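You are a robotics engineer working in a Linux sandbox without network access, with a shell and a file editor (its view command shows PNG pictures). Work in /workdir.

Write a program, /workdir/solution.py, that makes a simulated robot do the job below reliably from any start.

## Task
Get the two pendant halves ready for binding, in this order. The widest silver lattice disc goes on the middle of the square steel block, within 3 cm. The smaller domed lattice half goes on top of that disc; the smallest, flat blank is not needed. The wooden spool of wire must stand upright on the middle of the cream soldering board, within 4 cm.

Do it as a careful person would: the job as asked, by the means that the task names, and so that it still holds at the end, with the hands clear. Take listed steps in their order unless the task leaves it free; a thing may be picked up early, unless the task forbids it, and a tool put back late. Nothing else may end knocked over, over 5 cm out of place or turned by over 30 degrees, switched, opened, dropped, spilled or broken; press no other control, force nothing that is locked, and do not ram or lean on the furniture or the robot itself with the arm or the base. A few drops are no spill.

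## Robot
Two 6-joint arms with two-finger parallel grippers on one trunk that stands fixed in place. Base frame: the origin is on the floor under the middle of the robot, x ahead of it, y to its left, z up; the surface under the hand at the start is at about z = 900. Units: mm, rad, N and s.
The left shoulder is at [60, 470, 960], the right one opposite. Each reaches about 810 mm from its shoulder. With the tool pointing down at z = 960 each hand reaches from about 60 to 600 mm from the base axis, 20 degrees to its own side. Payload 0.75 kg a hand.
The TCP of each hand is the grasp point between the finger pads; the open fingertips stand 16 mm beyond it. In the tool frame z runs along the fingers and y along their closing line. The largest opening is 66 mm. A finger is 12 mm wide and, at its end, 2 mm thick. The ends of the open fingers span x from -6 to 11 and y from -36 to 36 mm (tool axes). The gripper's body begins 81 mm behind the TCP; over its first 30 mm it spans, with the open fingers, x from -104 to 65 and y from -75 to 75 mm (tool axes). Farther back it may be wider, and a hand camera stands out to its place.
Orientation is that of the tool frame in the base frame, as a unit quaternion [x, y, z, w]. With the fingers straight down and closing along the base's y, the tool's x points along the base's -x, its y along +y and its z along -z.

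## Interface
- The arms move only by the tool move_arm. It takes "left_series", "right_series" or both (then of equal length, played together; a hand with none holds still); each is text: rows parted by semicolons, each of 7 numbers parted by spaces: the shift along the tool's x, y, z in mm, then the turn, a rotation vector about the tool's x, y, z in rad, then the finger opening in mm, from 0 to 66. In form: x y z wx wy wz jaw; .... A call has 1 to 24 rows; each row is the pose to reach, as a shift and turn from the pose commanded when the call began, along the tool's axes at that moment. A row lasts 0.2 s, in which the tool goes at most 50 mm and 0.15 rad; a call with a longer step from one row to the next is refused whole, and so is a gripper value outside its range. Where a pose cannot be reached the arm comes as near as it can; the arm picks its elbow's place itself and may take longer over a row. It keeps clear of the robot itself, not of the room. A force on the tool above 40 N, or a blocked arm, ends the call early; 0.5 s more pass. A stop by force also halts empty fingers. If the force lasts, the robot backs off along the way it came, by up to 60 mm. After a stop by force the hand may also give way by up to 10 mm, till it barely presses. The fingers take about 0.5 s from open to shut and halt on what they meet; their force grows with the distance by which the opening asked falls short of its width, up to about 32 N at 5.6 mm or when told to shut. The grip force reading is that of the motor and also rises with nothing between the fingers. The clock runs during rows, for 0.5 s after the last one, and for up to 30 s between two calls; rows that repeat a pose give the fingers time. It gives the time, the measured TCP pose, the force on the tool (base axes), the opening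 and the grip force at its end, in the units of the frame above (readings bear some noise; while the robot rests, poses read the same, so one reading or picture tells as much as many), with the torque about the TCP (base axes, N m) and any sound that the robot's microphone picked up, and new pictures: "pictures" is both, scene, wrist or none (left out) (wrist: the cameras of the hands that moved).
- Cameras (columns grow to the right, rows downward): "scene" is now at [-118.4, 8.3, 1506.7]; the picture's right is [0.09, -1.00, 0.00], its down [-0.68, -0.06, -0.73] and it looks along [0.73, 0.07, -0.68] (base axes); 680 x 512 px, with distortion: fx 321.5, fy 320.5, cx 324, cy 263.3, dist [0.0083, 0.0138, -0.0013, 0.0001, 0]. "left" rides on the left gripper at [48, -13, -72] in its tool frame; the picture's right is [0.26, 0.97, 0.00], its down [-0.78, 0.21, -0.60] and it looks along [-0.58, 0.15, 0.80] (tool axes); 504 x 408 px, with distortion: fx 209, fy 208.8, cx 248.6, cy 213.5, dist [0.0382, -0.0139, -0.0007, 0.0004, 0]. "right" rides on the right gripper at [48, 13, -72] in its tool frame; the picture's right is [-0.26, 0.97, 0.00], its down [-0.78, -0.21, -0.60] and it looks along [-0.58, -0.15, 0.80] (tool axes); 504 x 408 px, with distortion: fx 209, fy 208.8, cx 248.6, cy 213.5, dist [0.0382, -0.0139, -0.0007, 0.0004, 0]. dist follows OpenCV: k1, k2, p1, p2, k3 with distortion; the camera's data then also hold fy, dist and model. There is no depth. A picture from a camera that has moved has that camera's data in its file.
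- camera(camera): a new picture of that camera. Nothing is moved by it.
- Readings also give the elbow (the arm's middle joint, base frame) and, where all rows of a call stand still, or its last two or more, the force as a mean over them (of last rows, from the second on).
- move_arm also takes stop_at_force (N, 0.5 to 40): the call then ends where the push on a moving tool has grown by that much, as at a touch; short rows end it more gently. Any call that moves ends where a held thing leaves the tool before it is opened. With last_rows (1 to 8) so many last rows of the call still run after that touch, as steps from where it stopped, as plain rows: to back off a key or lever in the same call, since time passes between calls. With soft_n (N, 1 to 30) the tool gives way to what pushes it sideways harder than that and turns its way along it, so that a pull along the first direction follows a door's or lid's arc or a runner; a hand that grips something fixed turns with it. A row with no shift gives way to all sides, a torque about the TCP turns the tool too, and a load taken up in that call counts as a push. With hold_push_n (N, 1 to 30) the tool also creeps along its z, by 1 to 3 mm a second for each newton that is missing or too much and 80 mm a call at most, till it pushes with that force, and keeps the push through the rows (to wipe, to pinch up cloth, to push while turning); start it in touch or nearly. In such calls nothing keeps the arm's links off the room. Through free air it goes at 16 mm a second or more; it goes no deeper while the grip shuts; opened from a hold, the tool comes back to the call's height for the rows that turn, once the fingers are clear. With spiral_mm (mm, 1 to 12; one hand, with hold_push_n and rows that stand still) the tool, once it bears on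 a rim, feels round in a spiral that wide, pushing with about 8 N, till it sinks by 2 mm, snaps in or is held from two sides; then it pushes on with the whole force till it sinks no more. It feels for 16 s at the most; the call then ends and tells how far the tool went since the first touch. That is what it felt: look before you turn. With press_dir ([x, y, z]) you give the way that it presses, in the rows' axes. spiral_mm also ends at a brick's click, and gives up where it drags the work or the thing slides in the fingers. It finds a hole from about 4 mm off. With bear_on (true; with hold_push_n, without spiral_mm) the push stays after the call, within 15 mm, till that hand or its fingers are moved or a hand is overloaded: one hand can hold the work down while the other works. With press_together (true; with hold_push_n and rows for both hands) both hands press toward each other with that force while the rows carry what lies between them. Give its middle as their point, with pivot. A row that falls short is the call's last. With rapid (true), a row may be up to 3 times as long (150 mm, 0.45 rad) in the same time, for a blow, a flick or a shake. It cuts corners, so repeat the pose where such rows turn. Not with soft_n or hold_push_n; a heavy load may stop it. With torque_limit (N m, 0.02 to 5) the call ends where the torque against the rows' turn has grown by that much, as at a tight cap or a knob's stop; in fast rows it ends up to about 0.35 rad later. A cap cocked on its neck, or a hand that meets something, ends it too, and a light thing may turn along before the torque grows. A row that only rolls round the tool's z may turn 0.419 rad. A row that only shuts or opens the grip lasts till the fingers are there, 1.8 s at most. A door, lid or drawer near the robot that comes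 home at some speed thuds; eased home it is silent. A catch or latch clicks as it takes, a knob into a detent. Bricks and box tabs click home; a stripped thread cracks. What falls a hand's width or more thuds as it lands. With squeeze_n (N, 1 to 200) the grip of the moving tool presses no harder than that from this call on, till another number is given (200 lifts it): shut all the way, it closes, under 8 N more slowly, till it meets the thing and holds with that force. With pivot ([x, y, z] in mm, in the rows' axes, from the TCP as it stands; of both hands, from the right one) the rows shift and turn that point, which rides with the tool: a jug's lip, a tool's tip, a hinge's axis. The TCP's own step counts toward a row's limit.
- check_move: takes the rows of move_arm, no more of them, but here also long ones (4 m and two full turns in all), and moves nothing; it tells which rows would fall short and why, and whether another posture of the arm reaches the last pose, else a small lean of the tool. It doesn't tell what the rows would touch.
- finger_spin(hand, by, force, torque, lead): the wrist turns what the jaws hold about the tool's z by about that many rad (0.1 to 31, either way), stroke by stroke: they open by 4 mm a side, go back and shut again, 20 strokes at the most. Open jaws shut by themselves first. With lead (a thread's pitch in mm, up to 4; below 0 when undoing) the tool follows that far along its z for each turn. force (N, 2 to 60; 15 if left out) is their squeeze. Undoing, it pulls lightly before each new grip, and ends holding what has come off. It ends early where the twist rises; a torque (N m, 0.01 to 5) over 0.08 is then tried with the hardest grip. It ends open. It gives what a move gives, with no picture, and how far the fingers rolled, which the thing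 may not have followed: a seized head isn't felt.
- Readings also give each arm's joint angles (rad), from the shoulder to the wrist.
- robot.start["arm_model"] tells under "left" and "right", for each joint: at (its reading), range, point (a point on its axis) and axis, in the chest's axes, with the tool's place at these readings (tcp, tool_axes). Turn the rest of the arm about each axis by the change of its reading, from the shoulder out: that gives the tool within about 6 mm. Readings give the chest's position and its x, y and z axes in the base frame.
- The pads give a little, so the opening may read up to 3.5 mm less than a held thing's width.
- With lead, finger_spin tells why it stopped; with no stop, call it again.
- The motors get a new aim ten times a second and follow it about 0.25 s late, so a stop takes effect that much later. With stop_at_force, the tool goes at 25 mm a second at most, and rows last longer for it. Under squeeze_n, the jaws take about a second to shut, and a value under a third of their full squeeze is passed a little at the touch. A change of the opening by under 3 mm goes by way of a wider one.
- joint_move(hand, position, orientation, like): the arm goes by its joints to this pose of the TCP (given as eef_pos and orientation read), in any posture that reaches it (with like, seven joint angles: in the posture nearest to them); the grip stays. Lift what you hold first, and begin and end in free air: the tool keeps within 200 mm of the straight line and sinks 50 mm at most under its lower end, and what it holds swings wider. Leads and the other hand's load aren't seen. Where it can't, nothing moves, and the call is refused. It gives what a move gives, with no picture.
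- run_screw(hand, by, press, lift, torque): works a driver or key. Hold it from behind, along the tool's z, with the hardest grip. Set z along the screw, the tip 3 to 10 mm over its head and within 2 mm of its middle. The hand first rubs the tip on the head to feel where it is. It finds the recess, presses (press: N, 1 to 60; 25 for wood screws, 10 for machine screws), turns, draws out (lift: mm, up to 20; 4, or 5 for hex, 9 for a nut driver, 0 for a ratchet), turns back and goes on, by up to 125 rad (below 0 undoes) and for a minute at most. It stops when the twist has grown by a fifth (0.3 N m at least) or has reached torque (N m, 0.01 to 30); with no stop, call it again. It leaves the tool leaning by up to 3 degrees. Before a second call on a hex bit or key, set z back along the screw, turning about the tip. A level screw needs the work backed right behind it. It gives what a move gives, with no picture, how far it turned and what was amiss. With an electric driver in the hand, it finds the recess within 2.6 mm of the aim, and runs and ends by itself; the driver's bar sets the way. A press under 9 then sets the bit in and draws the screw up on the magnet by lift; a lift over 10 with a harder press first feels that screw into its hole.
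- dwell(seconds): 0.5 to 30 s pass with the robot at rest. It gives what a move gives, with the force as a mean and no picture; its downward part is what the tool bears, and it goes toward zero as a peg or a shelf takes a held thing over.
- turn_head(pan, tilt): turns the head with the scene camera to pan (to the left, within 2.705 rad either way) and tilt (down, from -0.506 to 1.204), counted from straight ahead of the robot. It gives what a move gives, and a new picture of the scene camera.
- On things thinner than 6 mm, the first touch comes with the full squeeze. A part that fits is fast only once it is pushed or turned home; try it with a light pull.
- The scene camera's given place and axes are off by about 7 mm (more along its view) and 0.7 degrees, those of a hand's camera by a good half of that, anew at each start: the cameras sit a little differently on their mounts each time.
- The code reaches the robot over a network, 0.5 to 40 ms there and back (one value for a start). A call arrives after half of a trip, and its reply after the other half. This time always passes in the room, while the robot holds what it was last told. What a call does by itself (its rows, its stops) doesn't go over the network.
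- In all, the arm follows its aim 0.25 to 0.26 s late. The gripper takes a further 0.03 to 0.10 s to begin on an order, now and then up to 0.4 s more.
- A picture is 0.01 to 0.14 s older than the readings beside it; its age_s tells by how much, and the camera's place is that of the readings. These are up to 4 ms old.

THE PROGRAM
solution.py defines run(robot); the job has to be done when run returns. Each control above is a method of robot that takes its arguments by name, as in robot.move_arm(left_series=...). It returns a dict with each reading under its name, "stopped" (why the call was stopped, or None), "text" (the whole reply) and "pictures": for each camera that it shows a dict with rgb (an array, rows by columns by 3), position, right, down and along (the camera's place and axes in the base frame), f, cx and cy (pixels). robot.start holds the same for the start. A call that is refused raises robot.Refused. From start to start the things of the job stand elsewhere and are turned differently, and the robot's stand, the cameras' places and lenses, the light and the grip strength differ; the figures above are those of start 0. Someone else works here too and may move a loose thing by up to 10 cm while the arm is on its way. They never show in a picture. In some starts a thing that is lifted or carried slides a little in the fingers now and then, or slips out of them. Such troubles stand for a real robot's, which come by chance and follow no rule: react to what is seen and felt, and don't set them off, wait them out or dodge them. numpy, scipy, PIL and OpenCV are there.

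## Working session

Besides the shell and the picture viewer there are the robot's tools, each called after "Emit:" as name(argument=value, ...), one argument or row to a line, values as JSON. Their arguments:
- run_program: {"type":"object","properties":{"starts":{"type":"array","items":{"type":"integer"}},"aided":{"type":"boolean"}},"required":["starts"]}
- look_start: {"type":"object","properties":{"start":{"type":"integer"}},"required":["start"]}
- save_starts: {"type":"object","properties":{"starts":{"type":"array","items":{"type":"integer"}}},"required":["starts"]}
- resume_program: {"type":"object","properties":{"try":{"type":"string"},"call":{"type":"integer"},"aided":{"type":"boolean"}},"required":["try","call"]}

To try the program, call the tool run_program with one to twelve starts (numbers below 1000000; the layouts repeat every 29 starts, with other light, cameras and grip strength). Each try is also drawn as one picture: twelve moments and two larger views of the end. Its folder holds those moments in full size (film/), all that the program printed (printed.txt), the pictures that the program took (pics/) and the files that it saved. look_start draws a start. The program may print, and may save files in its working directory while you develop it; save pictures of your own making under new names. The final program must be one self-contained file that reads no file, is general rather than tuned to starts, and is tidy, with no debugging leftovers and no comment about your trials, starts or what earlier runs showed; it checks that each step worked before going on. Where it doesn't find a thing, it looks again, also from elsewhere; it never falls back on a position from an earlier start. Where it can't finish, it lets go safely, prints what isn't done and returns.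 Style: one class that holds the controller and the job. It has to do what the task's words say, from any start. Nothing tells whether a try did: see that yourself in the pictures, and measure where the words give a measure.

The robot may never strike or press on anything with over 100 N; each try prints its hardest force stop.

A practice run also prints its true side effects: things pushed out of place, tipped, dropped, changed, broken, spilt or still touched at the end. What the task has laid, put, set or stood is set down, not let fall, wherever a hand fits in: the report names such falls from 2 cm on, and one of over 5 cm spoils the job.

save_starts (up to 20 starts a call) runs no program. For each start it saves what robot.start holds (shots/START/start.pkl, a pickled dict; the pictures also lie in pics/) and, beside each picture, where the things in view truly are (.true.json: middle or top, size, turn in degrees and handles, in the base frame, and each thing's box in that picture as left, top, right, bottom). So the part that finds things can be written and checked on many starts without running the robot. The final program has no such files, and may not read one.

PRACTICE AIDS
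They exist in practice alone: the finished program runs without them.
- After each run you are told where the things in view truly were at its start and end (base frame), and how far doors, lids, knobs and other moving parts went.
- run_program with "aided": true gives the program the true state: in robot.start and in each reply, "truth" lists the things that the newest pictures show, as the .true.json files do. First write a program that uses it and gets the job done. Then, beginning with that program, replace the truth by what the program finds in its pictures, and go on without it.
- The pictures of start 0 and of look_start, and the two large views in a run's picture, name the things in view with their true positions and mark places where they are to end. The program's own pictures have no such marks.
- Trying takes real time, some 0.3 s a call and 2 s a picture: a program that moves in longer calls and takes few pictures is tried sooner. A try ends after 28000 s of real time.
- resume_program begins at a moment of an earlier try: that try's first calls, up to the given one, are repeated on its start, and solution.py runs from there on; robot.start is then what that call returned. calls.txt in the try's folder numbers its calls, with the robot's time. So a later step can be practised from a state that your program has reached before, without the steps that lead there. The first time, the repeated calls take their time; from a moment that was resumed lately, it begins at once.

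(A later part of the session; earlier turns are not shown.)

Emit:
run_program(
  starts=[146,142,130,131,125,138,133,127],
  aided=true,
)

```text
start 146: the program ran to its end; ended at 175 s after 105 calls; force stops 0; side effects: none; picture: runs/021_start146/film.png
truly, at the start (base frame, mm): part-formed pendant half middle [295.0, 302.0, 902.0], turned -1.0 degrees; steel bench block top [486.0, 123.0, 920.0], turned -176.0 degrees; finished pendant half middle [317.0, 102.0, 904.0], turned 85.0 degrees; binding wire spool middle [585.0, 31.0, 925.0], turned -178.0 degrees; soldering board top [371.0, -62.0, 914.0], turned -38.0 degrees; soldering board middle [371.0, -62.0, 907.0], turned -36.0 degrees; steel bench block middle [486.0, 123.0, 910.0], turned -170.0 degrees; medium doming die middle [560.0, 320.0, 926.0], turned -90.0 degrees; silver ring middle [474.0, -287.0, 906.0], turned -90.0 degrees; parts dish middle [494.0, -280.0, 909.0], turned -90.0 degrees; hand file middle [569.0, -275.0, 911.0], turned -86.0 degrees; medium ball punch middle [560.0, 516.0, 955.0], turned -90.0 degrees; pendant blank middle [504.0, -390.0, 901.0], turned -90.0 degrees
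truly, at the end (base frame, mm): part-formed pendant half middle [295.0, 302.0, 902.0], turned -1.0 degrees; steel bench block top [486.0, 123.0, 920.0], turned -176.0 degrees; finished pendant half middle [317.0, 102.0, 904.0], turned 85.0 degrees; binding wire spool middle [380.0, -50.0, 939.0], turned 88.0 degrees; soldering board top [371.0, -62.0, 914.0], turned -38.0 degrees; nail brush middle [512.0, -750.0, 917.0], turned -90.0 degrees; gas knob middle [499.0, -510.0, 1056.0], turned to 0.0 degrees (shut 0.0, open 90.0); spark button middle [490.0, -484.0, 1025.0], slid to -0.0 (shut 0.0, open 5.0); smallest ball punch middle [560.0, 724.0, 950.0], turned -90.0 degrees; slim ball punch middle [560.0, 672.0, 951.0], turned -90.0 degrees; butane torch middle [505.0, -526.0, 972.0], turned -70.0 degrees; smaller ball punch middle [560.0, 620.0, 952.0], turned -90.0 degrees; small ball punch middle [560.0, 568.0, 953.0], turned -90.0 degrees; punch rack middle [560.0, 620.0, 920.0], turned -90.0 degrees; medium ball punch middle [560.0, 516.0, 955.0], turned -90.0 degrees
truly, parts that move: gas knob turns from 0 (shut) to 90 (open) degrees: 0 at the start, 0 to 0 on the way, 0 at the end; spark button slides from 0 (shut) to 5 (open) mm: -0 at the start, -0 to -0 on the way, -0 at the end; chain-nose pliers handle turns from 0 (shut) to 28 (open) degrees: 0 at the start, 0 to 0 on the way, 0 at the end
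dropped at [511.  -9. 907.]
Trouble: the spool lies otherwise than it seemed from afar.
The spool is 15 mm from the middle of the board.
The job is done.

start 142: the program ran to its end; ended at 272 s after 169 calls; force stops 0; side effects: none; picture: runs/021_start142/film.png
truly, at the start (base frame, mm): part-formed pendant half middle [385.0, 296.0, 902.0], turned 103.0 degrees; steel bench block top [536.0, 179.0, 920.0], turned -56.0 degrees; finished pendant half middle [332.0, 99.0, 904.0], turned 53.0 degrees; binding wire spool middle [605.0, -66.0, 925.0], turned -41.0 degrees; soldering board top [301.0, -183.0, 914.0], turned -82.0 degrees; soldering board middle [301.0, -183.0, 907.0], turned -80.0 degrees; steel bench block middle [536.0, 179.0, 910.0], turned -50.0 degrees; silver ring middle [478.0, -263.0, 906.0], turned -90.0 degrees; silver ring middle [470.0, -287.0, 906.0], turned -90.0 degrees; medium doming die middle [560.0, 320.0, 926.0], turned -90.0 degrees; silver ring middle [502.0, -263.0, 906.0], turned -90.0 degrees; parts dish middle [490.0, -280.0, 909.0], turned -90.0 degrees; silver ring middle [510.0, -286.0, 906.0], turned -90.0 degrees; hand file middle [565.0, -275.0, 911.0], turned -86.0 degrees; pendant blank middle [500.0, -390.0, 901.0], turned -90.0 degrees; medium ball punch middle [560.0, 516.0, 955.0], turned -90.0 degrees
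truly, at the end (base frame, mm): part-formed pendant half middle [385.0, 296.0, 902.0], turned 103.0 degrees; steel bench block top [536.0, 179.0, 920.0], turned -56.0 degrees; finished pendant half middle [332.0, 99.0, 904.0], turned 53.0 degrees; binding wire spool middle [309.0, -179.0, 939.0], turned -142.0 degrees; soldering board top [301.0, -183.0, 914.0], turned -82.0 degrees; gas knob middle [495.0, -510.0, 1056.0], turned to 0.0 degrees (shut 0.0, open 90.0); nail brush middle [512.0, -750.0, 917.0], turned -90.0 degrees; spark button middle [486.0, -484.0, 1025.0], slid to -0.0 (shut 0.0, open 5.0); smallest ball punch middle [560.0, 724.0, 950.0], turned -90.0 degrees; butane torch middle [501.0, -526.0, 972.0], turned -70.0 degrees; slim ball punch middle [560.0, 672.0, 951.0], turned -90.0 degrees; smaller ball punch middle [560.0, 620.0, 952.0], turned -90.0 degrees; small ball punch middle [560.0, 568.0, 953.0], turned -90.0 degrees; punch rack middle [560.0, 620.0, 920.0], turned -90.0 degrees; medium ball punch middle [560.0, 516.0, 955.0], turned -90.0 degrees
truly, parts that move: gas knob turns from 0 (shut) to 90 (open) degrees: 0 at the start, 0 to 0 on the way, 0 at the end; spark button slides from 0 (shut) to 5 (open) mm: -0 at the start, -0 to -0 on the way, -0 at the end; chain-nose pliers handle turns from 0 (shut) to 28 (open) degrees: 0 at the start, 0 to 0 on the way, 0 at the end
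dropped at [ 371. -162.  910.]
Trouble: a pose was out of the right hand's reach.
Trouble: a pose was out of the right hand's reach.
Trouble: a pose was out of the right hand's reach.
The spool is 9 mm from the middle of the board.
The job is done.

start 130: the program ran to its end; ended at 328 s after 211 calls; force stops 0; side effects: none; picture: runs/021_start130/film.png
truly, at the start (base frame, mm): part-formed pendant half middle [377.0, 261.0, 902.0], turned 94.0 degrees; steel bench block top [564.0, 154.0, 920.0], turned 52.0 degrees; finished pendant half middle [329.0, 98.0, 904.0], turned 117.0 degrees; binding wire spool middle [653.0, 47.0, 925.0], turned -167.0 degrees; soldering board top [364.0, -38.0, 914.0], turned -6.0 degrees; soldering board middle [364.0, -38.0, 907.0], turned -4.0 degrees; silver ring middle [543.0, -198.0, 906.0], turned -90.0 degrees; silver ring middle [535.0, -222.0, 906.0], turned -90.0 degrees; parts dish middle [555.0, -215.0, 909.0], turned -90.0 degrees; silver ring middle [567.0, -198.0, 906.0], turned -90.0 degrees; steel bench block middle [564.0, 154.0, 910.0], turned 58.0 degrees; silver ring middle [555.0, -236.0, 906.0], turned -90.0 degrees; silver ring middle [575.0, -221.0, 906.0], turned -90.0 degrees; hand file middle [630.0, -210.0, 911.0], turned -86.0 degrees; medium doming die middle [560.0, 420.0, 926.0], turned -90.0 degrees; pendant blank middle [565.0, -325.0, 901.0], turned -90.0 degrees
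truly, at the end (base frame, mm): part-formed pendant half middle [377.0, 261.0, 902.0], turned 94.0 degrees; steel bench block top [564.0, 154.0, 920.0], turned 52.0 degrees; finished pendant half middle [329.0, 98.0, 904.0], turned 117.0 degrees; binding wire spool middle [365.0, -30.0, 939.0], turned -22.0 degrees; soldering board top [364.0, -38.0, 914.0], turned -6.0 degrees; nail brush middle [512.0, -650.0, 917.0], turned -90.0 degrees; smaller ball punch middle [560.0, 720.0, 952.0], turned -90.0 degrees; small ball punch middle [560.0, 668.0, 953.0], turned -90.0 degrees; slim ball punch middle [560.0, 772.0, 951.0], turned -90.0 degrees; medium ball punch middle [560.0, 616.0, 955.0], turned -90.0 degrees; smallest ball punch middle [560.0, 824.0, 950.0], turned -90.0 degrees; punch rack middle [560.0, 720.0, 920.0], turned -90.0 degrees
truly, parts that move: gas knob turns from 0 (shut) to 90 (open) degrees: 0 at the start, 0 to 0 on the way, 0 at the end; spark button slides from 0 (shut) to 5 (open) mm: -0 at the start, -0 to -0 on the way, -0 at the end; chain-nose pliers handle turns from 0 (shut) to 28 (open) degrees: 0 at the start, 0 to 0 on the way, 0 at the end; sweeps drawer slides from 0 (shut) to 260 (open) mm: 0 at the start, 0 to 0 on the way, 0 at the end
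Trouble: the fingers, 0 mm apart, do not hold the spool.
Trouble: a pose was out of the right hand's reach.
Trouble: the spool lies otherwise than it seemed from afar.
The spool is 8 mm from the middle of the board.
The job is done.

start 131: the program ran to its end; ended at 456 s after 304 calls; force stops 0; side effects: none; picture: runs/021_start131/film.png
truly, at the start (base frame, mm): part-formed pendant half middle [439.0, 279.0, 902.0], turned -126.0 degrees; steel bench block top [545.0, 157.0, 920.0], turned -47.0 degrees; finished pendant half middle [406.0, 69.0, 904.0], turned 99.0 degrees; binding wire spool middle [548.0, 25.0, 925.0], turned 34.0 degrees; soldering board top [345.0, -55.0, 914.0], turned -173.0 degrees; soldering board middle [345.0, -55.0, 907.0], turned -171.0 degrees; steel bench block middle [545.0, 157.0, 910.0], turned -41.0 degrees; medium doming die middle [610.0, 320.0, 926.0], turned -90.0 degrees; silver ring middle [550.0, -263.0, 906.0], turned -90.0 degrees; silver ring middle [542.0, -287.0, 906.0], turned -90.0 degrees; silver ring middle [574.0, -263.0, 906.0], turned -90.0 degrees; parts dish middle [562.0, -280.0, 909.0], turned -90.0 degrees; silver ring middle [562.0, -301.0, 906.0], turned -90.0 degrees; silver ring middle [582.0, -287.0, 906.0], turned -90.0 degrees; hand file middle [637.0, -275.0, 911.0], turned -86.0 degrees
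truly, at the end (base frame, mm): part-formed pendant half middle [439.0, 279.0, 902.0], turned -126.0 degrees; steel bench block top [545.0, 157.0, 920.0], turned -47.0 degrees; finished pendant half middle [406.0, 69.0, 904.0], turned 99.0 degrees; binding wire spool middle [347.0, -50.0, 939.0], turned 172.0 degrees; soldering board top [345.0, -55.0, 914.0], turned -173.0 degrees; nail brush middle [562.0, -750.0, 917.0], turned -90.0 degrees; gas knob middle [567.0, -510.0, 1056.0], turned to 0.0 degrees (shut 0.0, open 90.0); smallest ball punch middle [610.0, 724.0, 950.0], turned -90.0 degrees; slim ball punch middle [610.0, 672.0, 951.0], turned -90.0 degrees; spark button middle [558.0, -485.0, 1025.0], slid to -0.0 (shut 0.0, open 5.0); smaller ball punch middle [610.0, 620.0, 952.0], turned -90.0 degrees; butane torch middle [573.0, -526.0, 972.0], turned -70.0 degrees; small ball punch middle [610.0, 568.0, 953.0], turned -90.0 degrees; punch rack middle [610.0, 620.0, 920.0], turned -90.0 degrees
truly, parts that move: gas knob turns from 0 (shut) to 90 (open) degrees: 0 at the start, 0 to 0 on the way, 0 at the end; spark button slides from 0 (shut) to 5 (open) mm: -0 at the start, -0 to -0 on the way, -0 at the end; chain-nose pliers handle turns from 0 (shut) to 28 (open) degrees: 0 at the start, 0 to 0 on the way, 0 at the end
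dropped at [415. -37. 922.]
Trouble: stopped in row 1 (right hand): the held thing left the tool; the commanded pose is now the measured one.
Trouble: the spool stands otherwise than it seemed from afar.
Trouble: stopped in row 14 (right hand): the held thing left the tool; the commanded pose is now the measured one.
The spool is 6 mm from the middle of the board.
The job is done.

start 125: the program ran to its end; ended at 506 s after 230 calls; force stops 0; side effects: wire spool tipped; picture: runs/021_start125/film.png
truly, at the start (base frame, mm): part-formed pendant half middle [277.0, 260.0, 902.0], turned -154.0 degrees; steel bench block top [514.0, 196.0, 920.0], turned 42.0 degrees; finished pendant half middle [262.0, 197.0, 904.0], turned 7.0 degrees; binding wire spool middle [560.0, -57.0, 925.0], turned 171.0 degrees; soldering board top [305.0, -136.0, 914.0], turned -102.0 degrees; soldering board middle [305.0, -136.0, 907.0], turned -100.0 degrees; steel bench block middle [514.0, 196.0, 910.0], turned 48.0 degrees; medium doming die middle [560.0, 370.0, 926.0], turned -90.0 degrees; silver ring middle [498.0, -213.0, 906.0], turned -90.0 degrees; silver ring middle [490.0, -237.0, 906.0], turned -90.0 degrees; silver ring middle [522.0, -213.0, 906.0], turned -90.0 degrees; parts dish middle [510.0, -230.0, 909.0], turned -90.0 degrees; silver ring middle [510.0, -251.0, 906.0], turned -90.0 degrees; silver ring middle [530.0, -236.0, 906.0], turned -90.0 degrees; hand file middle [585.0, -225.0, 911.0], turned -86.0 degrees; medium ball punch middle [560.0, 566.0, 955.0], turned -90.0 degrees
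truly, at the end (base frame, mm): part-formed pendant half middle [277.0, 260.0, 902.0], turned -154.0 degrees; steel bench block top [514.0, 196.0, 920.0], turned 42.0 degrees; finished pendant half middle [262.0, 197.0, 904.0], turned 7.0 degrees; binding wire spool middle [290.0, -322.0, 917.0], turned 106.0 degrees; soldering board top [305.0, -136.0, 914.0], turned -102.0 degrees; nail brush middle [512.0, -700.0, 917.0], turned -90.0 degrees; slim ball punch middle [560.0, 722.0, 951.0], turned -90.0 degrees; smaller ball punch middle [560.0, 670.0, 952.0], turned -90.0 degrees; smallest ball punch middle [560.0, 774.0, 950.0], turned -90.0 degrees; small ball punch middle [560.0, 618.0, 953.0], turned -90.0 degrees; punch rack middle [560.0, 670.0, 920.0], turned -90.0 degrees; gas knob middle [515.0, -460.0, 1056.0], turned to 0.0 degrees (shut 0.0, open 90.0); medium ball punch middle [560.0, 566.0, 955.0], turned -90.0 degrees; spark button middle [506.0, -434.0, 1025.0], slid to -0.0 (shut 0.0, open 5.0); butane torch middle [521.0, -476.0, 972.0], turned -70.0 degrees
truly, parts that move: gas knob turns from 0 (shut) to 90 (open) degrees: 0 at the start, 0 to 0 on the way, 0 at the end; spark button slides from 0 (shut) to 5 (open) mm: -0 at the start, -0 to -0 on the way, -0 at the end; chain-nose pliers handle turns from 0 (shut) to 28 (open) degrees: 0 at the start, 0 to 0 on the way, 0 at the end
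dropped at [ 395. -101.  899.]
Trouble: a pose was out of the right hand's reach.
Trouble: a pose was out of the right hand's reach.
Trouble: a pose was out of the right hand's reach.
Trouble: a pose was out of the right hand's reach.
Trouble: a pose was out of the right hand's reach.
Trouble: a pose was out of the right hand's reach.
Trouble: a pose was out of the right hand's reach.
Trouble: a pose was out of the right hand's reach.
Trouble: there is no room to turn the spool the right way up.
Trouble: there is no room to turn the spool the right way up.
Trouble: looking for the spool at [ 291. -334.] showed nothing.
Trouble: looking for the spool at [ 163. -448.] showed nothing.
Trouble: looking for the spool at [ 163. -344.] showed nothing.
Trouble: looking for the spool at [ 167. -328.] showed nothing.
Trouble: no hand can take the spool from [ 710. -198.] to its place.
Trouble: a pose was out of the right hand's reach.
Trouble: looking for the spool at [ 698. -296.] showed nothing.
Trouble: looking for the spool at [ 163. -312.] showed nothing.
Trouble: no hand can take the spool from [ 712. -204.] to its place.
Trouble: a pose was out of the right hand's reach.
Trouble: looking for the spool at [ 690. -294.] showed nothing.
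Trouble: looking for the spool at [ 708. -292.] showed nothing.
Trouble: looking for the spool at [ 165. -330.] showed nothing.
Not done: placing the spool

start 138: the program ran to its end; ended at 236 s after 153 calls; force stops 0; side effects: none; picture: runs/021_start138/film.png
truly, at the start (base frame, mm): part-formed pendant half middle [451.0, 202.0, 902.0], turned 8.0 degrees; steel bench block top [606.0, 137.0, 920.0], turned -9.0 degrees; finished pendant half middle [310.0, 96.0, 904.0], turned 4.0 degrees; binding wire spool middle [594.0, -2.0, 925.0], turned 33.0 degrees; soldering board top [380.0, -243.0, 914.0], turned 46.0 degrees; soldering board middle [380.0, -243.0, 907.0], turned 48.0 degrees; steel bench block middle [606.0, 137.0, 910.0], turned -3.0 degrees; silver ring middle [593.0, -299.0, 906.0], turned -90.0 degrees; silver ring middle [585.0, -323.0, 906.0], turned -90.0 degrees; medium doming die middle [610.0, 320.0, 926.0], turned -90.0 degrees
truly, at the end (base frame, mm): part-formed pendant half middle [451.0, 202.0, 902.0], turned 8.0 degrees; steel bench block top [606.0, 137.0, 920.0], turned -9.0 degrees; finished pendant half middle [310.0, 96.0, 904.0], turned 4.0 degrees; binding wire spool middle [390.0, -234.0, 939.0], turned -167.0 degrees; soldering board top [380.0, -243.0, 914.0], turned 46.0 degrees; nail brush middle [562.0, -750.0, 917.0], turned -90.0 degrees; smallest ball punch middle [610.0, 724.0, 950.0], turned -90.0 degrees; gas knob middle [610.0, -546.0, 1056.0], turned to 0.0 degrees (shut 0.0, open 90.0); slim ball punch middle [610.0, 672.0, 951.0], turned -90.0 degrees; spark button middle [601.0, -521.0, 1025.0], slid to -0.0 (shut 0.0, open 5.0); smaller ball punch middle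 [610.0, 620.0, 952.0], turned -90.0 degrees
truly, parts that move: gas knob turns from 0 (shut) to 90 (open) degrees: 0 at the start, 0 to 0 on the way, 0 at the end; spark button slides from 0 (shut) to 5 (open) mm: -0 at the start, -0 to -0 on the way, -0 at the end; chain-nose pliers handle turns from 0 (shut) to 28 (open) degrees: 0 at the start, 0 to 0 on the way, 0 at the end
dropped at [ 390. -241.  911.]
Trouble: a pose was out of the left hand's reach.
Trouble: a pose was out of the left hand's reach.
Trouble: a pose was out of the left hand's reach.
Trouble: a pose was out of the left hand's reach.
Trouble: a pose was out of the left hand's reach.
Trouble: a pose was out of the left hand's reach.
Trouble: a pose was out of the left hand's reach.
Trouble: a pose was out of the left hand's reach.
Trouble: a pose was out of the left hand's reach.
Trouble: a pose was out of the left hand's reach.
Trouble: a pose was out of the left hand's reach.
Trouble: a pose was out of the left hand's reach.
Trouble: a pose was out of the left hand's reach.
Trouble: a pose was out of the left hand's reach.
Trouble: a pose was out of the left hand's reach.
The spool is 13 mm from the middle of the board.
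The job is done.

start 133: the program ran to its end; ended at 90 s after 46 calls; force stops 0; side effects: none; picture: runs/021_start133/film.png
truly, at the start (base frame, mm): part-formed pendant half middle [436.0, 149.0, 902.0], turned -59.0 degrees; steel bench block top [559.0, 1.0, 920.0], turned -52.0 degrees; finished pendant half middle [289.0, -74.0, 904.0], turned 160.0 degrees; binding wire spool middle [621.0, -184.0, 925.0], turned -137.0 degrees; soldering board top [301.0, -270.0, 914.0], turned -96.0 degrees; soldering board middle [301.0, -270.0, 907.0], turned -94.0 degrees; smallest ball punch middle [560.0, 624.0, 950.0], turned -90.0 degrees; silver ring middle [493.0, -363.0, 906.0], turned -90.0 degrees; silver ring middle [485.0, -387.0, 906.0], turned -90.0 degrees; slim ball punch middle [560.0, 572.0, 951.0], turned -90.0 degrees; parts dish middle [505.0, -380.0, 909.0], turned -90.0 degrees; silver ring middle [517.0, -363.0, 906.0], turned -90.0 degrees; silver ring middle [505.0, -401.0, 906.0], turned -90.0 degrees; silver ring middle [525.0, -386.0, 906.0], turned -90.0 degrees; smaller ball punch middle [560.0, 520.0, 952.0], turned -90.0 degrees; hand file middle [580.0, -375.0, 911.0], turned -86.0 degrees
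truly, at the end (base frame, mm): part-formed pendant half middle [436.0, 149.0, 902.0], turned -59.0 degrees; steel bench block top [559.0, 1.0, 920.0], turned -52.0 degrees; finished pendant half middle [289.0, -74.0, 904.0], turned 160.0 degrees; binding wire spool middle [302.0, -268.0, 939.0], turned -159.0 degrees; soldering board top [301.0, -270.0, 914.0], turned -96.0 degrees; gas knob middle [510.0, -610.0, 1056.0], turned to 0.0 degrees (shut 0.0, open 90.0); spark button middle [501.0, -584.0, 1025.0], slid to -0.0 (shut 0.0, open 5.0); butane torch middle [516.0, -626.0, 972.0], turned -70.0 degrees; nail brush middle [512.0, -850.0, 917.0], turned -90.0 degrees; smallest ball punch middle [560.0, 624.0, 950.0], turned -90.0 degrees; slim ball punch middle [560.0, 572.0, 951.0], turned -90.0 degrees; smaller ball punch middle [560.0, 520.0, 952.0], turned -90.0 degrees; pendant blank middle [515.0, -490.0, 901.0], turned -90.0 degrees
truly, parts that move: spark button slides from 0 (shut) to 5 (open) mm: -0 at the start, -0 to -0 on the way, -0 at the end; gas knob turns from 0 (shut) to 90 (open) degrees: 0 at the start, 0 to 0 on the way, 0 at the end; chain-nose pliers handle turns from 0 (shut) to 28 (open) degrees: 0 at the start, 0 to 0 on the way, 0 at the end
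dropped at [ 412. -241.  901.]
The spool is 2 mm from the middle of the board.
The job is done.

start 127: the program ran to its end; ended at 100 s after 58 calls; force stops 0; side effects: none; picture: runs/021_start127/film.png
truly, at the start (base frame, mm): part-formed pendant half middle [334.0, 307.0, 902.0], turned 35.0 degrees; steel bench block top [524.0, 147.0, 920.0], turned 142.0 degrees; finished pendant half middle [267.0, 103.0, 904.0], turned -45.0 degrees; binding wire spool middle [659.0, 144.0, 925.0], turned 0.0 degrees; soldering board top [316.0, -109.0, 914.0], turned -133.0 degrees; gas knob middle [560.0, -464.0, 1056.0], turned to 0.0 degrees (shut 0.0, open 90.0); spark button middle [551.0, -438.0, 1025.0], slid to -0.0 (shut 0.0, open 5.0); steel bench block middle [524.0, 147.0, 910.0], turned 148.0 degrees; butane torch middle [566.0, -480.0, 972.0], turned -70.0 degrees; medium doming die middle [560.0, 320.0, 926.0], turned -90.0 degrees; soldering board middle [316.0, -109.0, 907.0], turned -131.0 degrees; pendant blank middle [565.0, -344.0, 901.0], turned -90.0 degrees; silver ring middle [535.0, -241.0, 906.0], turned -90.0 degrees; silver ring middle [555.0, -255.0, 906.0], turned -90.0 degrees; nail brush middle [512.0, -750.0, 917.0], turned -90.0 degrees; parts dish middle [555.0, -234.0, 909.0], turned -90.0 degrees
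truly, at the end (base frame, mm): part-formed pendant half middle [334.0, 307.0, 902.0], turned 35.0 degrees; steel bench block top [524.0, 147.0, 920.0], turned 142.0 degrees; finished pendant half middle [267.0, 103.0, 904.0], turned -45.0 degrees; binding wire spool middle [325.0, -109.0, 939.0], turned -89.0 degrees; soldering board top [316.0, -109.0, 914.0], turned -133.0 degrees; nail brush middle [512.0, -750.0, 917.0], turned -90.0 degrees; smallest ball punch middle [560.0, 724.0, 950.0], turned -90.0 degrees; slim ball punch middle [560.0, 672.0, 951.0], turned -90.0 degrees; smaller ball punch middle [560.0, 620.0, 952.0], turned -90.0 degrees; small ball punch middle [560.0, 568.0, 953.0], turned -90.0 degrees; punch rack middle [560.0, 620.0, 920.0], turned -90.0 degrees; medium ball punch middle [560.0, 516.0, 955.0], turned -90.0 degrees; gas knob middle [560.0, -464.0, 1056.0], turned to 0.0 degrees (shut 0.0, open 90.0); spark button middle [551.0, -438.0, 1025.0], slid to -0.0 (shut 0.0, open 5.0)
truly, parts that move: gas knob turns from 0 (shut) to 90 (open) degrees: 0 at the start, 0 to 0 on the way, 0 at the end; spark button slides from 0 (shut) to 5 (open) mm: -0 at the start, -0 to -0 on the way, -0 at the end; chain-nose pliers handle turns from 0 (shut) to 28 (open) degrees: 0 at the start, 0 to 0 on the way, 0 at the end
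dropped at [473.   4. 902.]
The spool is 10 mm from the middle of the board.
The job is done.
```

```bash
cd /workdir && wc -l src/*.py && cat src/00_head.py src/12_arm.py
```

```text
   52 src/00_head.py
  103 src/10_geometry.py
  215 src/12_arm.py
   37 src/15_fingers.py
   77 src/18_outline.py
   54 src/20_rim.py
   48 src/22_slab.py
  100 src/24_spool.py
  101 src/30_scene.py
  564 src/50_control.py
    4 src/90_run.py
 1355 total
"""Stack the two pendant halves on the steel block and stand the wire spool on the soldering board."""
from itertools import cycle, product
from types import SimpleNamespace

import cv2
import numpy as np
from scipy import ndimage
from scipy.optimize import least_squares
from scipy.spatial.transform import Rotation

UP = np.array([0.0, 0.0, 1.0])
HANDS = ("left", "right")

# The steps in their order: the thing, the slab it goes on, and how far from the middle it may be left (mm).
STEPS = {"disc": ("block", 18.0), "dome": ("block", 25.0), "spool": ("board", 25.0)}
ROUNDS = 24
GAZES = ((0.05, 0.8), (0.3, 0.9), (-0.25, 0.9), (0.0, 0.65))        # the head's pan and tilt
HEAD_ERROR = np.array([55.0, 55.0, 12.0])                           # how far off its camera may place a thing
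DRIFT = 28.0                                                        # and how much that varies over the bench

# The things, in mm.
BENCH = 900.0
MIDDLE, EXTENT = np.array([490.0, 50.0, BENCH]), (300.0, 520.0)     # the part of the bench that is searched
SLABS = {"block": (100.0, 20.0), "board": (150.0, 14.0)}    # side, height
RIM_RADIUS = 19.9                   # to the middle of a lattice piece's rim wire
HEIGHTS = {"blank": 2.0, "disc": 5.0, "dome": 8.0}
DEPTHS = {"blank": 0.0, "disc": 3.3, "dome": 6.9}
RIM_TILTS = np.array([(0, 0), (0.35, 0), (0.18, 0.3), (-0.18, 0.3), (-0.35, 0), (-0.18, -0.3), (0.18, -0.3)])
SPOOL_RADIUS, SPOOL_HEIGHT, FLANGE = 16.5, 50.0, 4.0
WOOD_HUE = 0.15 + 0.17j            # log(red / green) + i log(green / blue)

# The hand, in its tool frame.
TIP = np.array([7.6, 0.0, 17.0])    # between the fingertip corners that are lowest when the hand leans
PAD = np.array([2.7, 0.0, 2.0])
FINGER_OUTLINE = TIP + np.array([[4.9, 7.7, -20.0], [0, 0.7, 0], [-9.8, 0.7, 0], [-15.5, 1.7, -20.0]])
EYE = np.array([48.0, 0.0, -72.0])
WRIST = np.array([0.0, 0.0, -200.0])
OPEN, RIM_OPENING = 66.0, 56.0
SQUEEZE, BEARING = 20.0, 14.0       # N: the grip, and an upward push that friction alone does not give
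RAISING_LEAN = 0.95                 # a quarter turn back from it still keeps the hand off the bench
TUMBLES = {"spool": np.pi / 2, "disc": 1.67, "dome": 1.67}
SPOOL_GRIP = 40.0                   # height of the pads above the spool's foot

# The arm: its span from shoulder to wrist, and how far friction lets each joint trail (rad) when it runs
# backward or forward, with the fingertips 300 mm and 700 mm from the shoulder.
SPAN = (165.0, 600.0)
TRAIL_NEAR = np.array([[-3, -11, -11, -3, -5, -3], [3, 14, 4, 3, 7, 3]]) / 1000
TRAIL_FAR = np.array([[-3, -43, -2, -3, -15, -3], [3, 7, 14, 3, -2, 3]]) / 1000
TRAVEL_HEIGHT = BENCH + 120
LOW, BERTH = 60.0, 50.0             # how high most things on the bench are at most, and the berth for tall ones
MARGIN = 22.0                       # under a carried thing, for the arm's sag
SLIDES = {"disc": 0.0, "dome": 0.0, "spool": 10.0}          # more of it for what may slide down in the fingers


# -------------------------------------------------------------- kinematics

def make_arm(start, hand):
    model = start["arm_model"][hand]
    chest = np.array(start["chest position"], float)
    live = [i for i, axis in enumerate(model["axis"]) if length(axis) > 0.5]
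    axes = np.array(model["axis"], float)[live]
    points = np.array(model["point"], float)[live] + chest
    return SimpleNamespace(
        live=live, at=np.array(model["at"], float)[live], points=points, shoulder=points[1],
        axes=axes / np.linalg.norm(axes, axis=1)[:, None], tcp=np.array(model["tcp"], float) + chest,
        tool=Rotation.from_matrix(np.array(model["tool_axes"], float).T).as_matrix())


def forward(arm, angles):
    """TCP, tool axes and Jacobian at these joint angles."""
    rotation, shift, axes, points = np.eye(3), np.zeros(3), [], []
    for axis, point, change in zip(arm.axes, arm.points, angles - arm.at):
        axes.append(rotation @ axis)
        points.append(rotation @ point + shift)
        step = turn(axis * change)
        shift = shift + rotation @ (point - step @ point)
        rotation = rotation @ step
    tcp = rotation @ arm.tcp + shift
    return tcp, rotation @ arm.tool, np.vstack([np.cross(axes, tcp - np.array(points)).T, np.transpose(axes)])


def inverse(arm, tcp, axes, angles):
    """Joint angles near the given ones for a pose, damped where the wrist is nearly straight."""
    scale = np.array([1, 1, 1, 200, 200, 200.0])
    for _ in range(15):
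        now, now_axes, jacobian = forward(arm, angles)
        error = np.r_[tcp - now, turn_vector(axes @ now_axes.T)] * scale
        if length(error) < 0.05:
            break
        jacobian = jacobian * scale[:, None]
        step = np.linalg.solve(jacobian.T @ jacobian + 60 * np.eye(6), jacobian.T @ error)
        angles = angles + step / max(1.0, np.abs(step).max() / 0.2)
    return angles


def trail(arm, tip):
    return TRAIL_NEAR + (TRAIL_FAR - TRAIL_NEAR) * (length((tip - arm.shoulder)[:2]) - 300) / 400


def bearing(arm, point):
    return float(np.arctan2(point[1] - arm.shoulder[1], point[0] - arm.shoulder[0]))


def shoulder_to_wrist(arm, tip, axes):
    return tip + axes @ (WRIST - TIP) - arm.shoulder


def stretch(arm, tip, axes):
    """How far the arm is into the last 50 mm of its span, where friction shows large in the force readings."""
    return max(length(shoulder_to_wrist(arm, tip, axes)) - (SPAN[1] - 50), 0.0)


def within_reach(arm, tip, axes):
    """The tip, drawn level toward the shoulder as far as the arm's span demands."""
    wrist = shoulder_to_wrist(arm, tip, axes)
    excess = length(wrist[:2]) - np.sqrt(max(SPAN[1] ** 2 - wrist[2] ** 2, 0))
    return tip - max(excess, 0) * at_height(wrist, 0) / length(wrist[:2])


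def comfortable(arm, tip, axes, spare):
    """Whether the arm reaches a pose with some span to spare and with its wrist bent."""
    wrist = shoulder_to_wrist(arm, tip, axes)
    span = length(wrist)
    if not SPAN[0] < span < SPAN[1] - spare or length(wrist[:2]) < 90:
        return False
    pitch = np.arcsin(wrist[2] / span) - np.arccos(span / (SPAN[1] + 6))
    forearm = np.cos(pitch) * at_height(wrist, 0) / length(wrist[:2]) + np.sin(pitch) * UP
    return 0.25 < np.arccos(np.clip(forearm @ axes[:, 2], -1, 1)) < 2.05 and forearm[2] > axes[2, 2]


# --------------------------------------------------------------- clearance

def hand_points(opening):
    """Points on the hand's outside, from its tip along the tool's axes."""
    points = [(x, side * (opening / 2 + y), z)
              for z, front, back, thick in ((17, 7.6, -2.2, 2.5), (-3, 12.5, -9, 9), (-23, 17.5, -16, 16),
                                            (-50, 25, -28, 28))
              for x in (front, back) for y in (0, thick) for side in (-1, 1)]
    points += [(x, y, z) for x, z in ((57, -63), (66, -78)) for y in (-25, 0, 25)]
    points += [(x, y, -81) for x in (38, -38, -104) for y in (-75, -38, 0, 38, 75)]
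    points += [(38, y, z) for y in (-38, 38) for z in (-140, -200)]
    return np.array(points, float) - TIP


def side_gaps(points, posts):
    """Level distances from points to obstacles, which are upright posts: x, y, radius, top."""
    return np.hypot(points[:, None, 0] - posts[:, 0], points[:, None, 1] - posts[:, 1]) - posts[:, 2]


def clearance(points, posts):
    return float(np.maximum(side_gaps(points, posts), points[:, 2:] - posts[:, 3]).min(initial=100.0))


def rise_needed(points, posts):
    """How far points must rise to clear the posts near them."""
    rise = posts[:, 3] + MARGIN - points[:, 2:]
    return float(rise[side_gaps(points, posts) < 16].max(initial=0.0))


def slab_posts(slab):
    cells = level_grid([0, 0], slab.side / 2 - 5, (slab.side - 10) / 9, 0).reshape(-1, 3) @ turn(UP * slab.yaw).T
    return np.c_[slab.centre[:2] + cells[:, :2], np.tile([7.0, slab.centre[2]], (len(cells), 1))]


def round_post(foot, radius, height):
    return np.array([[foot[0], foot[1], radius, foot[2] + height]])


def inset(slab, points):
    """How far points lie inside a slab's outline, seen from above."""
    return slab.side / 2 - np.abs(((points - slab.centre) @ turn(UP * slab.yaw))[..., :2]).max(-1)


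def nearby(point, posts):
    return posts[side_gaps(point[None], posts)[0] < 200]


def free_places(posts):
    """Places with room all round, and more of it toward the bench's front edge."""
    places = level_grid([450, 0], (150, 420), 30.0, BENCH).reshape(-1, 3)
    return places[np.minimum(side_gaps(places, posts), side_gaps(places - [30, 0, 0], posts)).min(1) > 42]


def stance_cost(arm, point, hold, axes, opening, posts):
    """How stretched and how hemmed in the arm is with the tool's point `hold` at a point."""
    tip = point + axes @ (TIP - hold)
    if not (comfortable(arm, tip, axes, 8) and comfortable(arm, tip + 35 * UP, axes, 2)):
        return np.inf
    room = clearance(tip + hand_points(opening) @ axes.T, posts)
    return (stretch(arm, tip, axes) / 55) ** 2 + (max(16 - room, 0) / 12) ** 2 if room > -20 else np.inf


def best_stance(arm, point, hold, lean, opening, posts, swings=(0, 0.25, -0.25, 0.5, -0.5, 0.8, -0.8, 1.1, -1.1)):
    """Cost and heading of the best stance at this lean."""
    straight = bearing(arm, point)
    return min((0.5 * abs(swing) + stance_cost(arm, point, hold, attitude(straight + swing, lean), opening, posts),
                straight + swing) for swing in swings)


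def plan_grip(arms, name, source, target, source_posts, target_posts):
    """The hand, the lean and the headings with which a thing is best taken from source to target, or None."""
    if name == "spool":
        hold, height, opening, leans = PAD, SPOOL_GRIP, OPEN, np.arange(0.6, 1.16, 0.05)
    else:
        hold, height, opening, leans = TIP, 0.0, RIM_OPENING, np.arange(0.45, 0.96, 0.05)
    ends = [(source + height * UP, nearby(source, source_posts)), (target + height * UP, nearby(target, target_posts))]
    least, best = np.inf, None
    for (hand, arm), lean in product(arms.items(), leans):
        (first_cost, heading), (last_cost, last_heading) = (
            best_stance(arm, point, hold, lean, opening, posts) for point, posts in ends)
        cost = first_cost + last_cost + lean + length(source - arm.shoulder) / 2000
        if cost < least:
            least, best = cost, SimpleNamespace(name=name, hand=hand, opening=opening, heading=heading, lean=lean,
                                                roll=0.0, target=target, last_heading=last_heading, tumble=0.0)
    return best


def plan_lying_grip(arms, spool, footward, posts):
    """A grip across a lying spool, or None. One that leans far toward the spool's foot can stand it up."""
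    middle, posts = spool.foot + SPOOL_RADIUS * UP, nearby(spool.foot, posts)
    least, best = np.inf, None
    for (hand, arm), way, skew, lean in product(arms.items(), (spool.axis, -spool.axis), (0, 0.15, -0.15, 0.3, -0.3),
                                                (RAISING_LEAN, 0.8, 0.65, 0.5, 0.3)):
        heading = np.arctan2(way[1], way[0]) + skew
        cost = stance_cost(arm, middle, PAD, attitude(heading, lean), OPEN, posts) + abs(skew) + 0.2 * lean
        cost += 1.2 * (lean < RAISING_LEAN or way @ footward < 0) - 0.2 * way @ ahead(bearing(arm, middle))
        if cost < least:
            least, best = cost, SimpleNamespace(name="spool", hand=hand, opening=OPEN, heading=heading, lean=lean,
                                                roll=0.0)
    return best


def plan_raising(arm, grip, toward_foot, posts):
    """Give a fallen thing's grip its target: on end where the grip allows it, else lying so that the next does."""
    grip.tumble = TUMBLES[grip.name] * (toward_foot and grip.lean == RAISING_LEAN)
    least = np.inf
    for place in free_places(posts):
        middle, near = place + SPOOL_RADIUS * UP, nearby(place, posts)
        for heading in bearing(arm, place) + np.linspace(-np.pi / 2, np.pi / 2, 9):
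            stances = [attitude(heading + leeway, grip.lean - grip.tumble) for leeway in (-0.2, 0.2)]
            if not grip.tumble:
                stances += [attitude(heading + leeway + np.pi * (not toward_foot), RAISING_LEAN)
                            for leeway in (-0.2, 0.2)]
            cost = 3 * sum(stance_cost(arm, middle, PAD, axes, OPEN, near) for axes in stances)
            cost += (length(place - grip.thing.foot) + abs(place[1])) / 1000 + 0.1 * abs(heading - grip.heading)
            if cost < least:
                least, grip.target, grip.last_heading = cost, place, heading
    return least < np.inf


def plan_carry(arm, start, end, body, floor, posts):
    """Waypoints from one (tip, axes) to another that keep the body clear, and as near the floor as may be."""
    swing = turn_vector(end[1] @ start[1].T)
    span = at_height(end[0] - start[0], 0)
    shares = np.linspace(0, 1, int(length(span) / 12 + length(swing) / 0.1) + 3)
    across = np.cross(UP, span) / max(length(span), 100.0)
    ways = []
    for bulge in (0, 35, -35, 70, -70, 110, -110):
        way = [(at_height(start[0] + share * span + bulge * np.sin(np.pi * share) * across, floor),
                turn(share * swing) @ start[1]) for share in shares]
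        way = [(tip - (body @ axes[2]).min() * UP, axes) for tip, axes in way]
        rises = ndimage.maximum_filter1d([rise_needed(tip + body @ axes.T, posts) for tip, axes in way], 5)
        way = [(tip + rise * UP, axes) for (tip, axes), rise in zip(way, rises)]
        strain = np.mean([not comfortable(arm, tip, axes, 0) for tip, axes in way])
        stretched = np.mean([stretch(arm, tip, axes) for tip, axes in way])
        ways.append((rises.max() + rises.mean() + 0.1 * abs(bulge) + 500 * strain + 2 * stretched, way))
    return min(ways, key=lambda option: option[0])[1] + [end]
```

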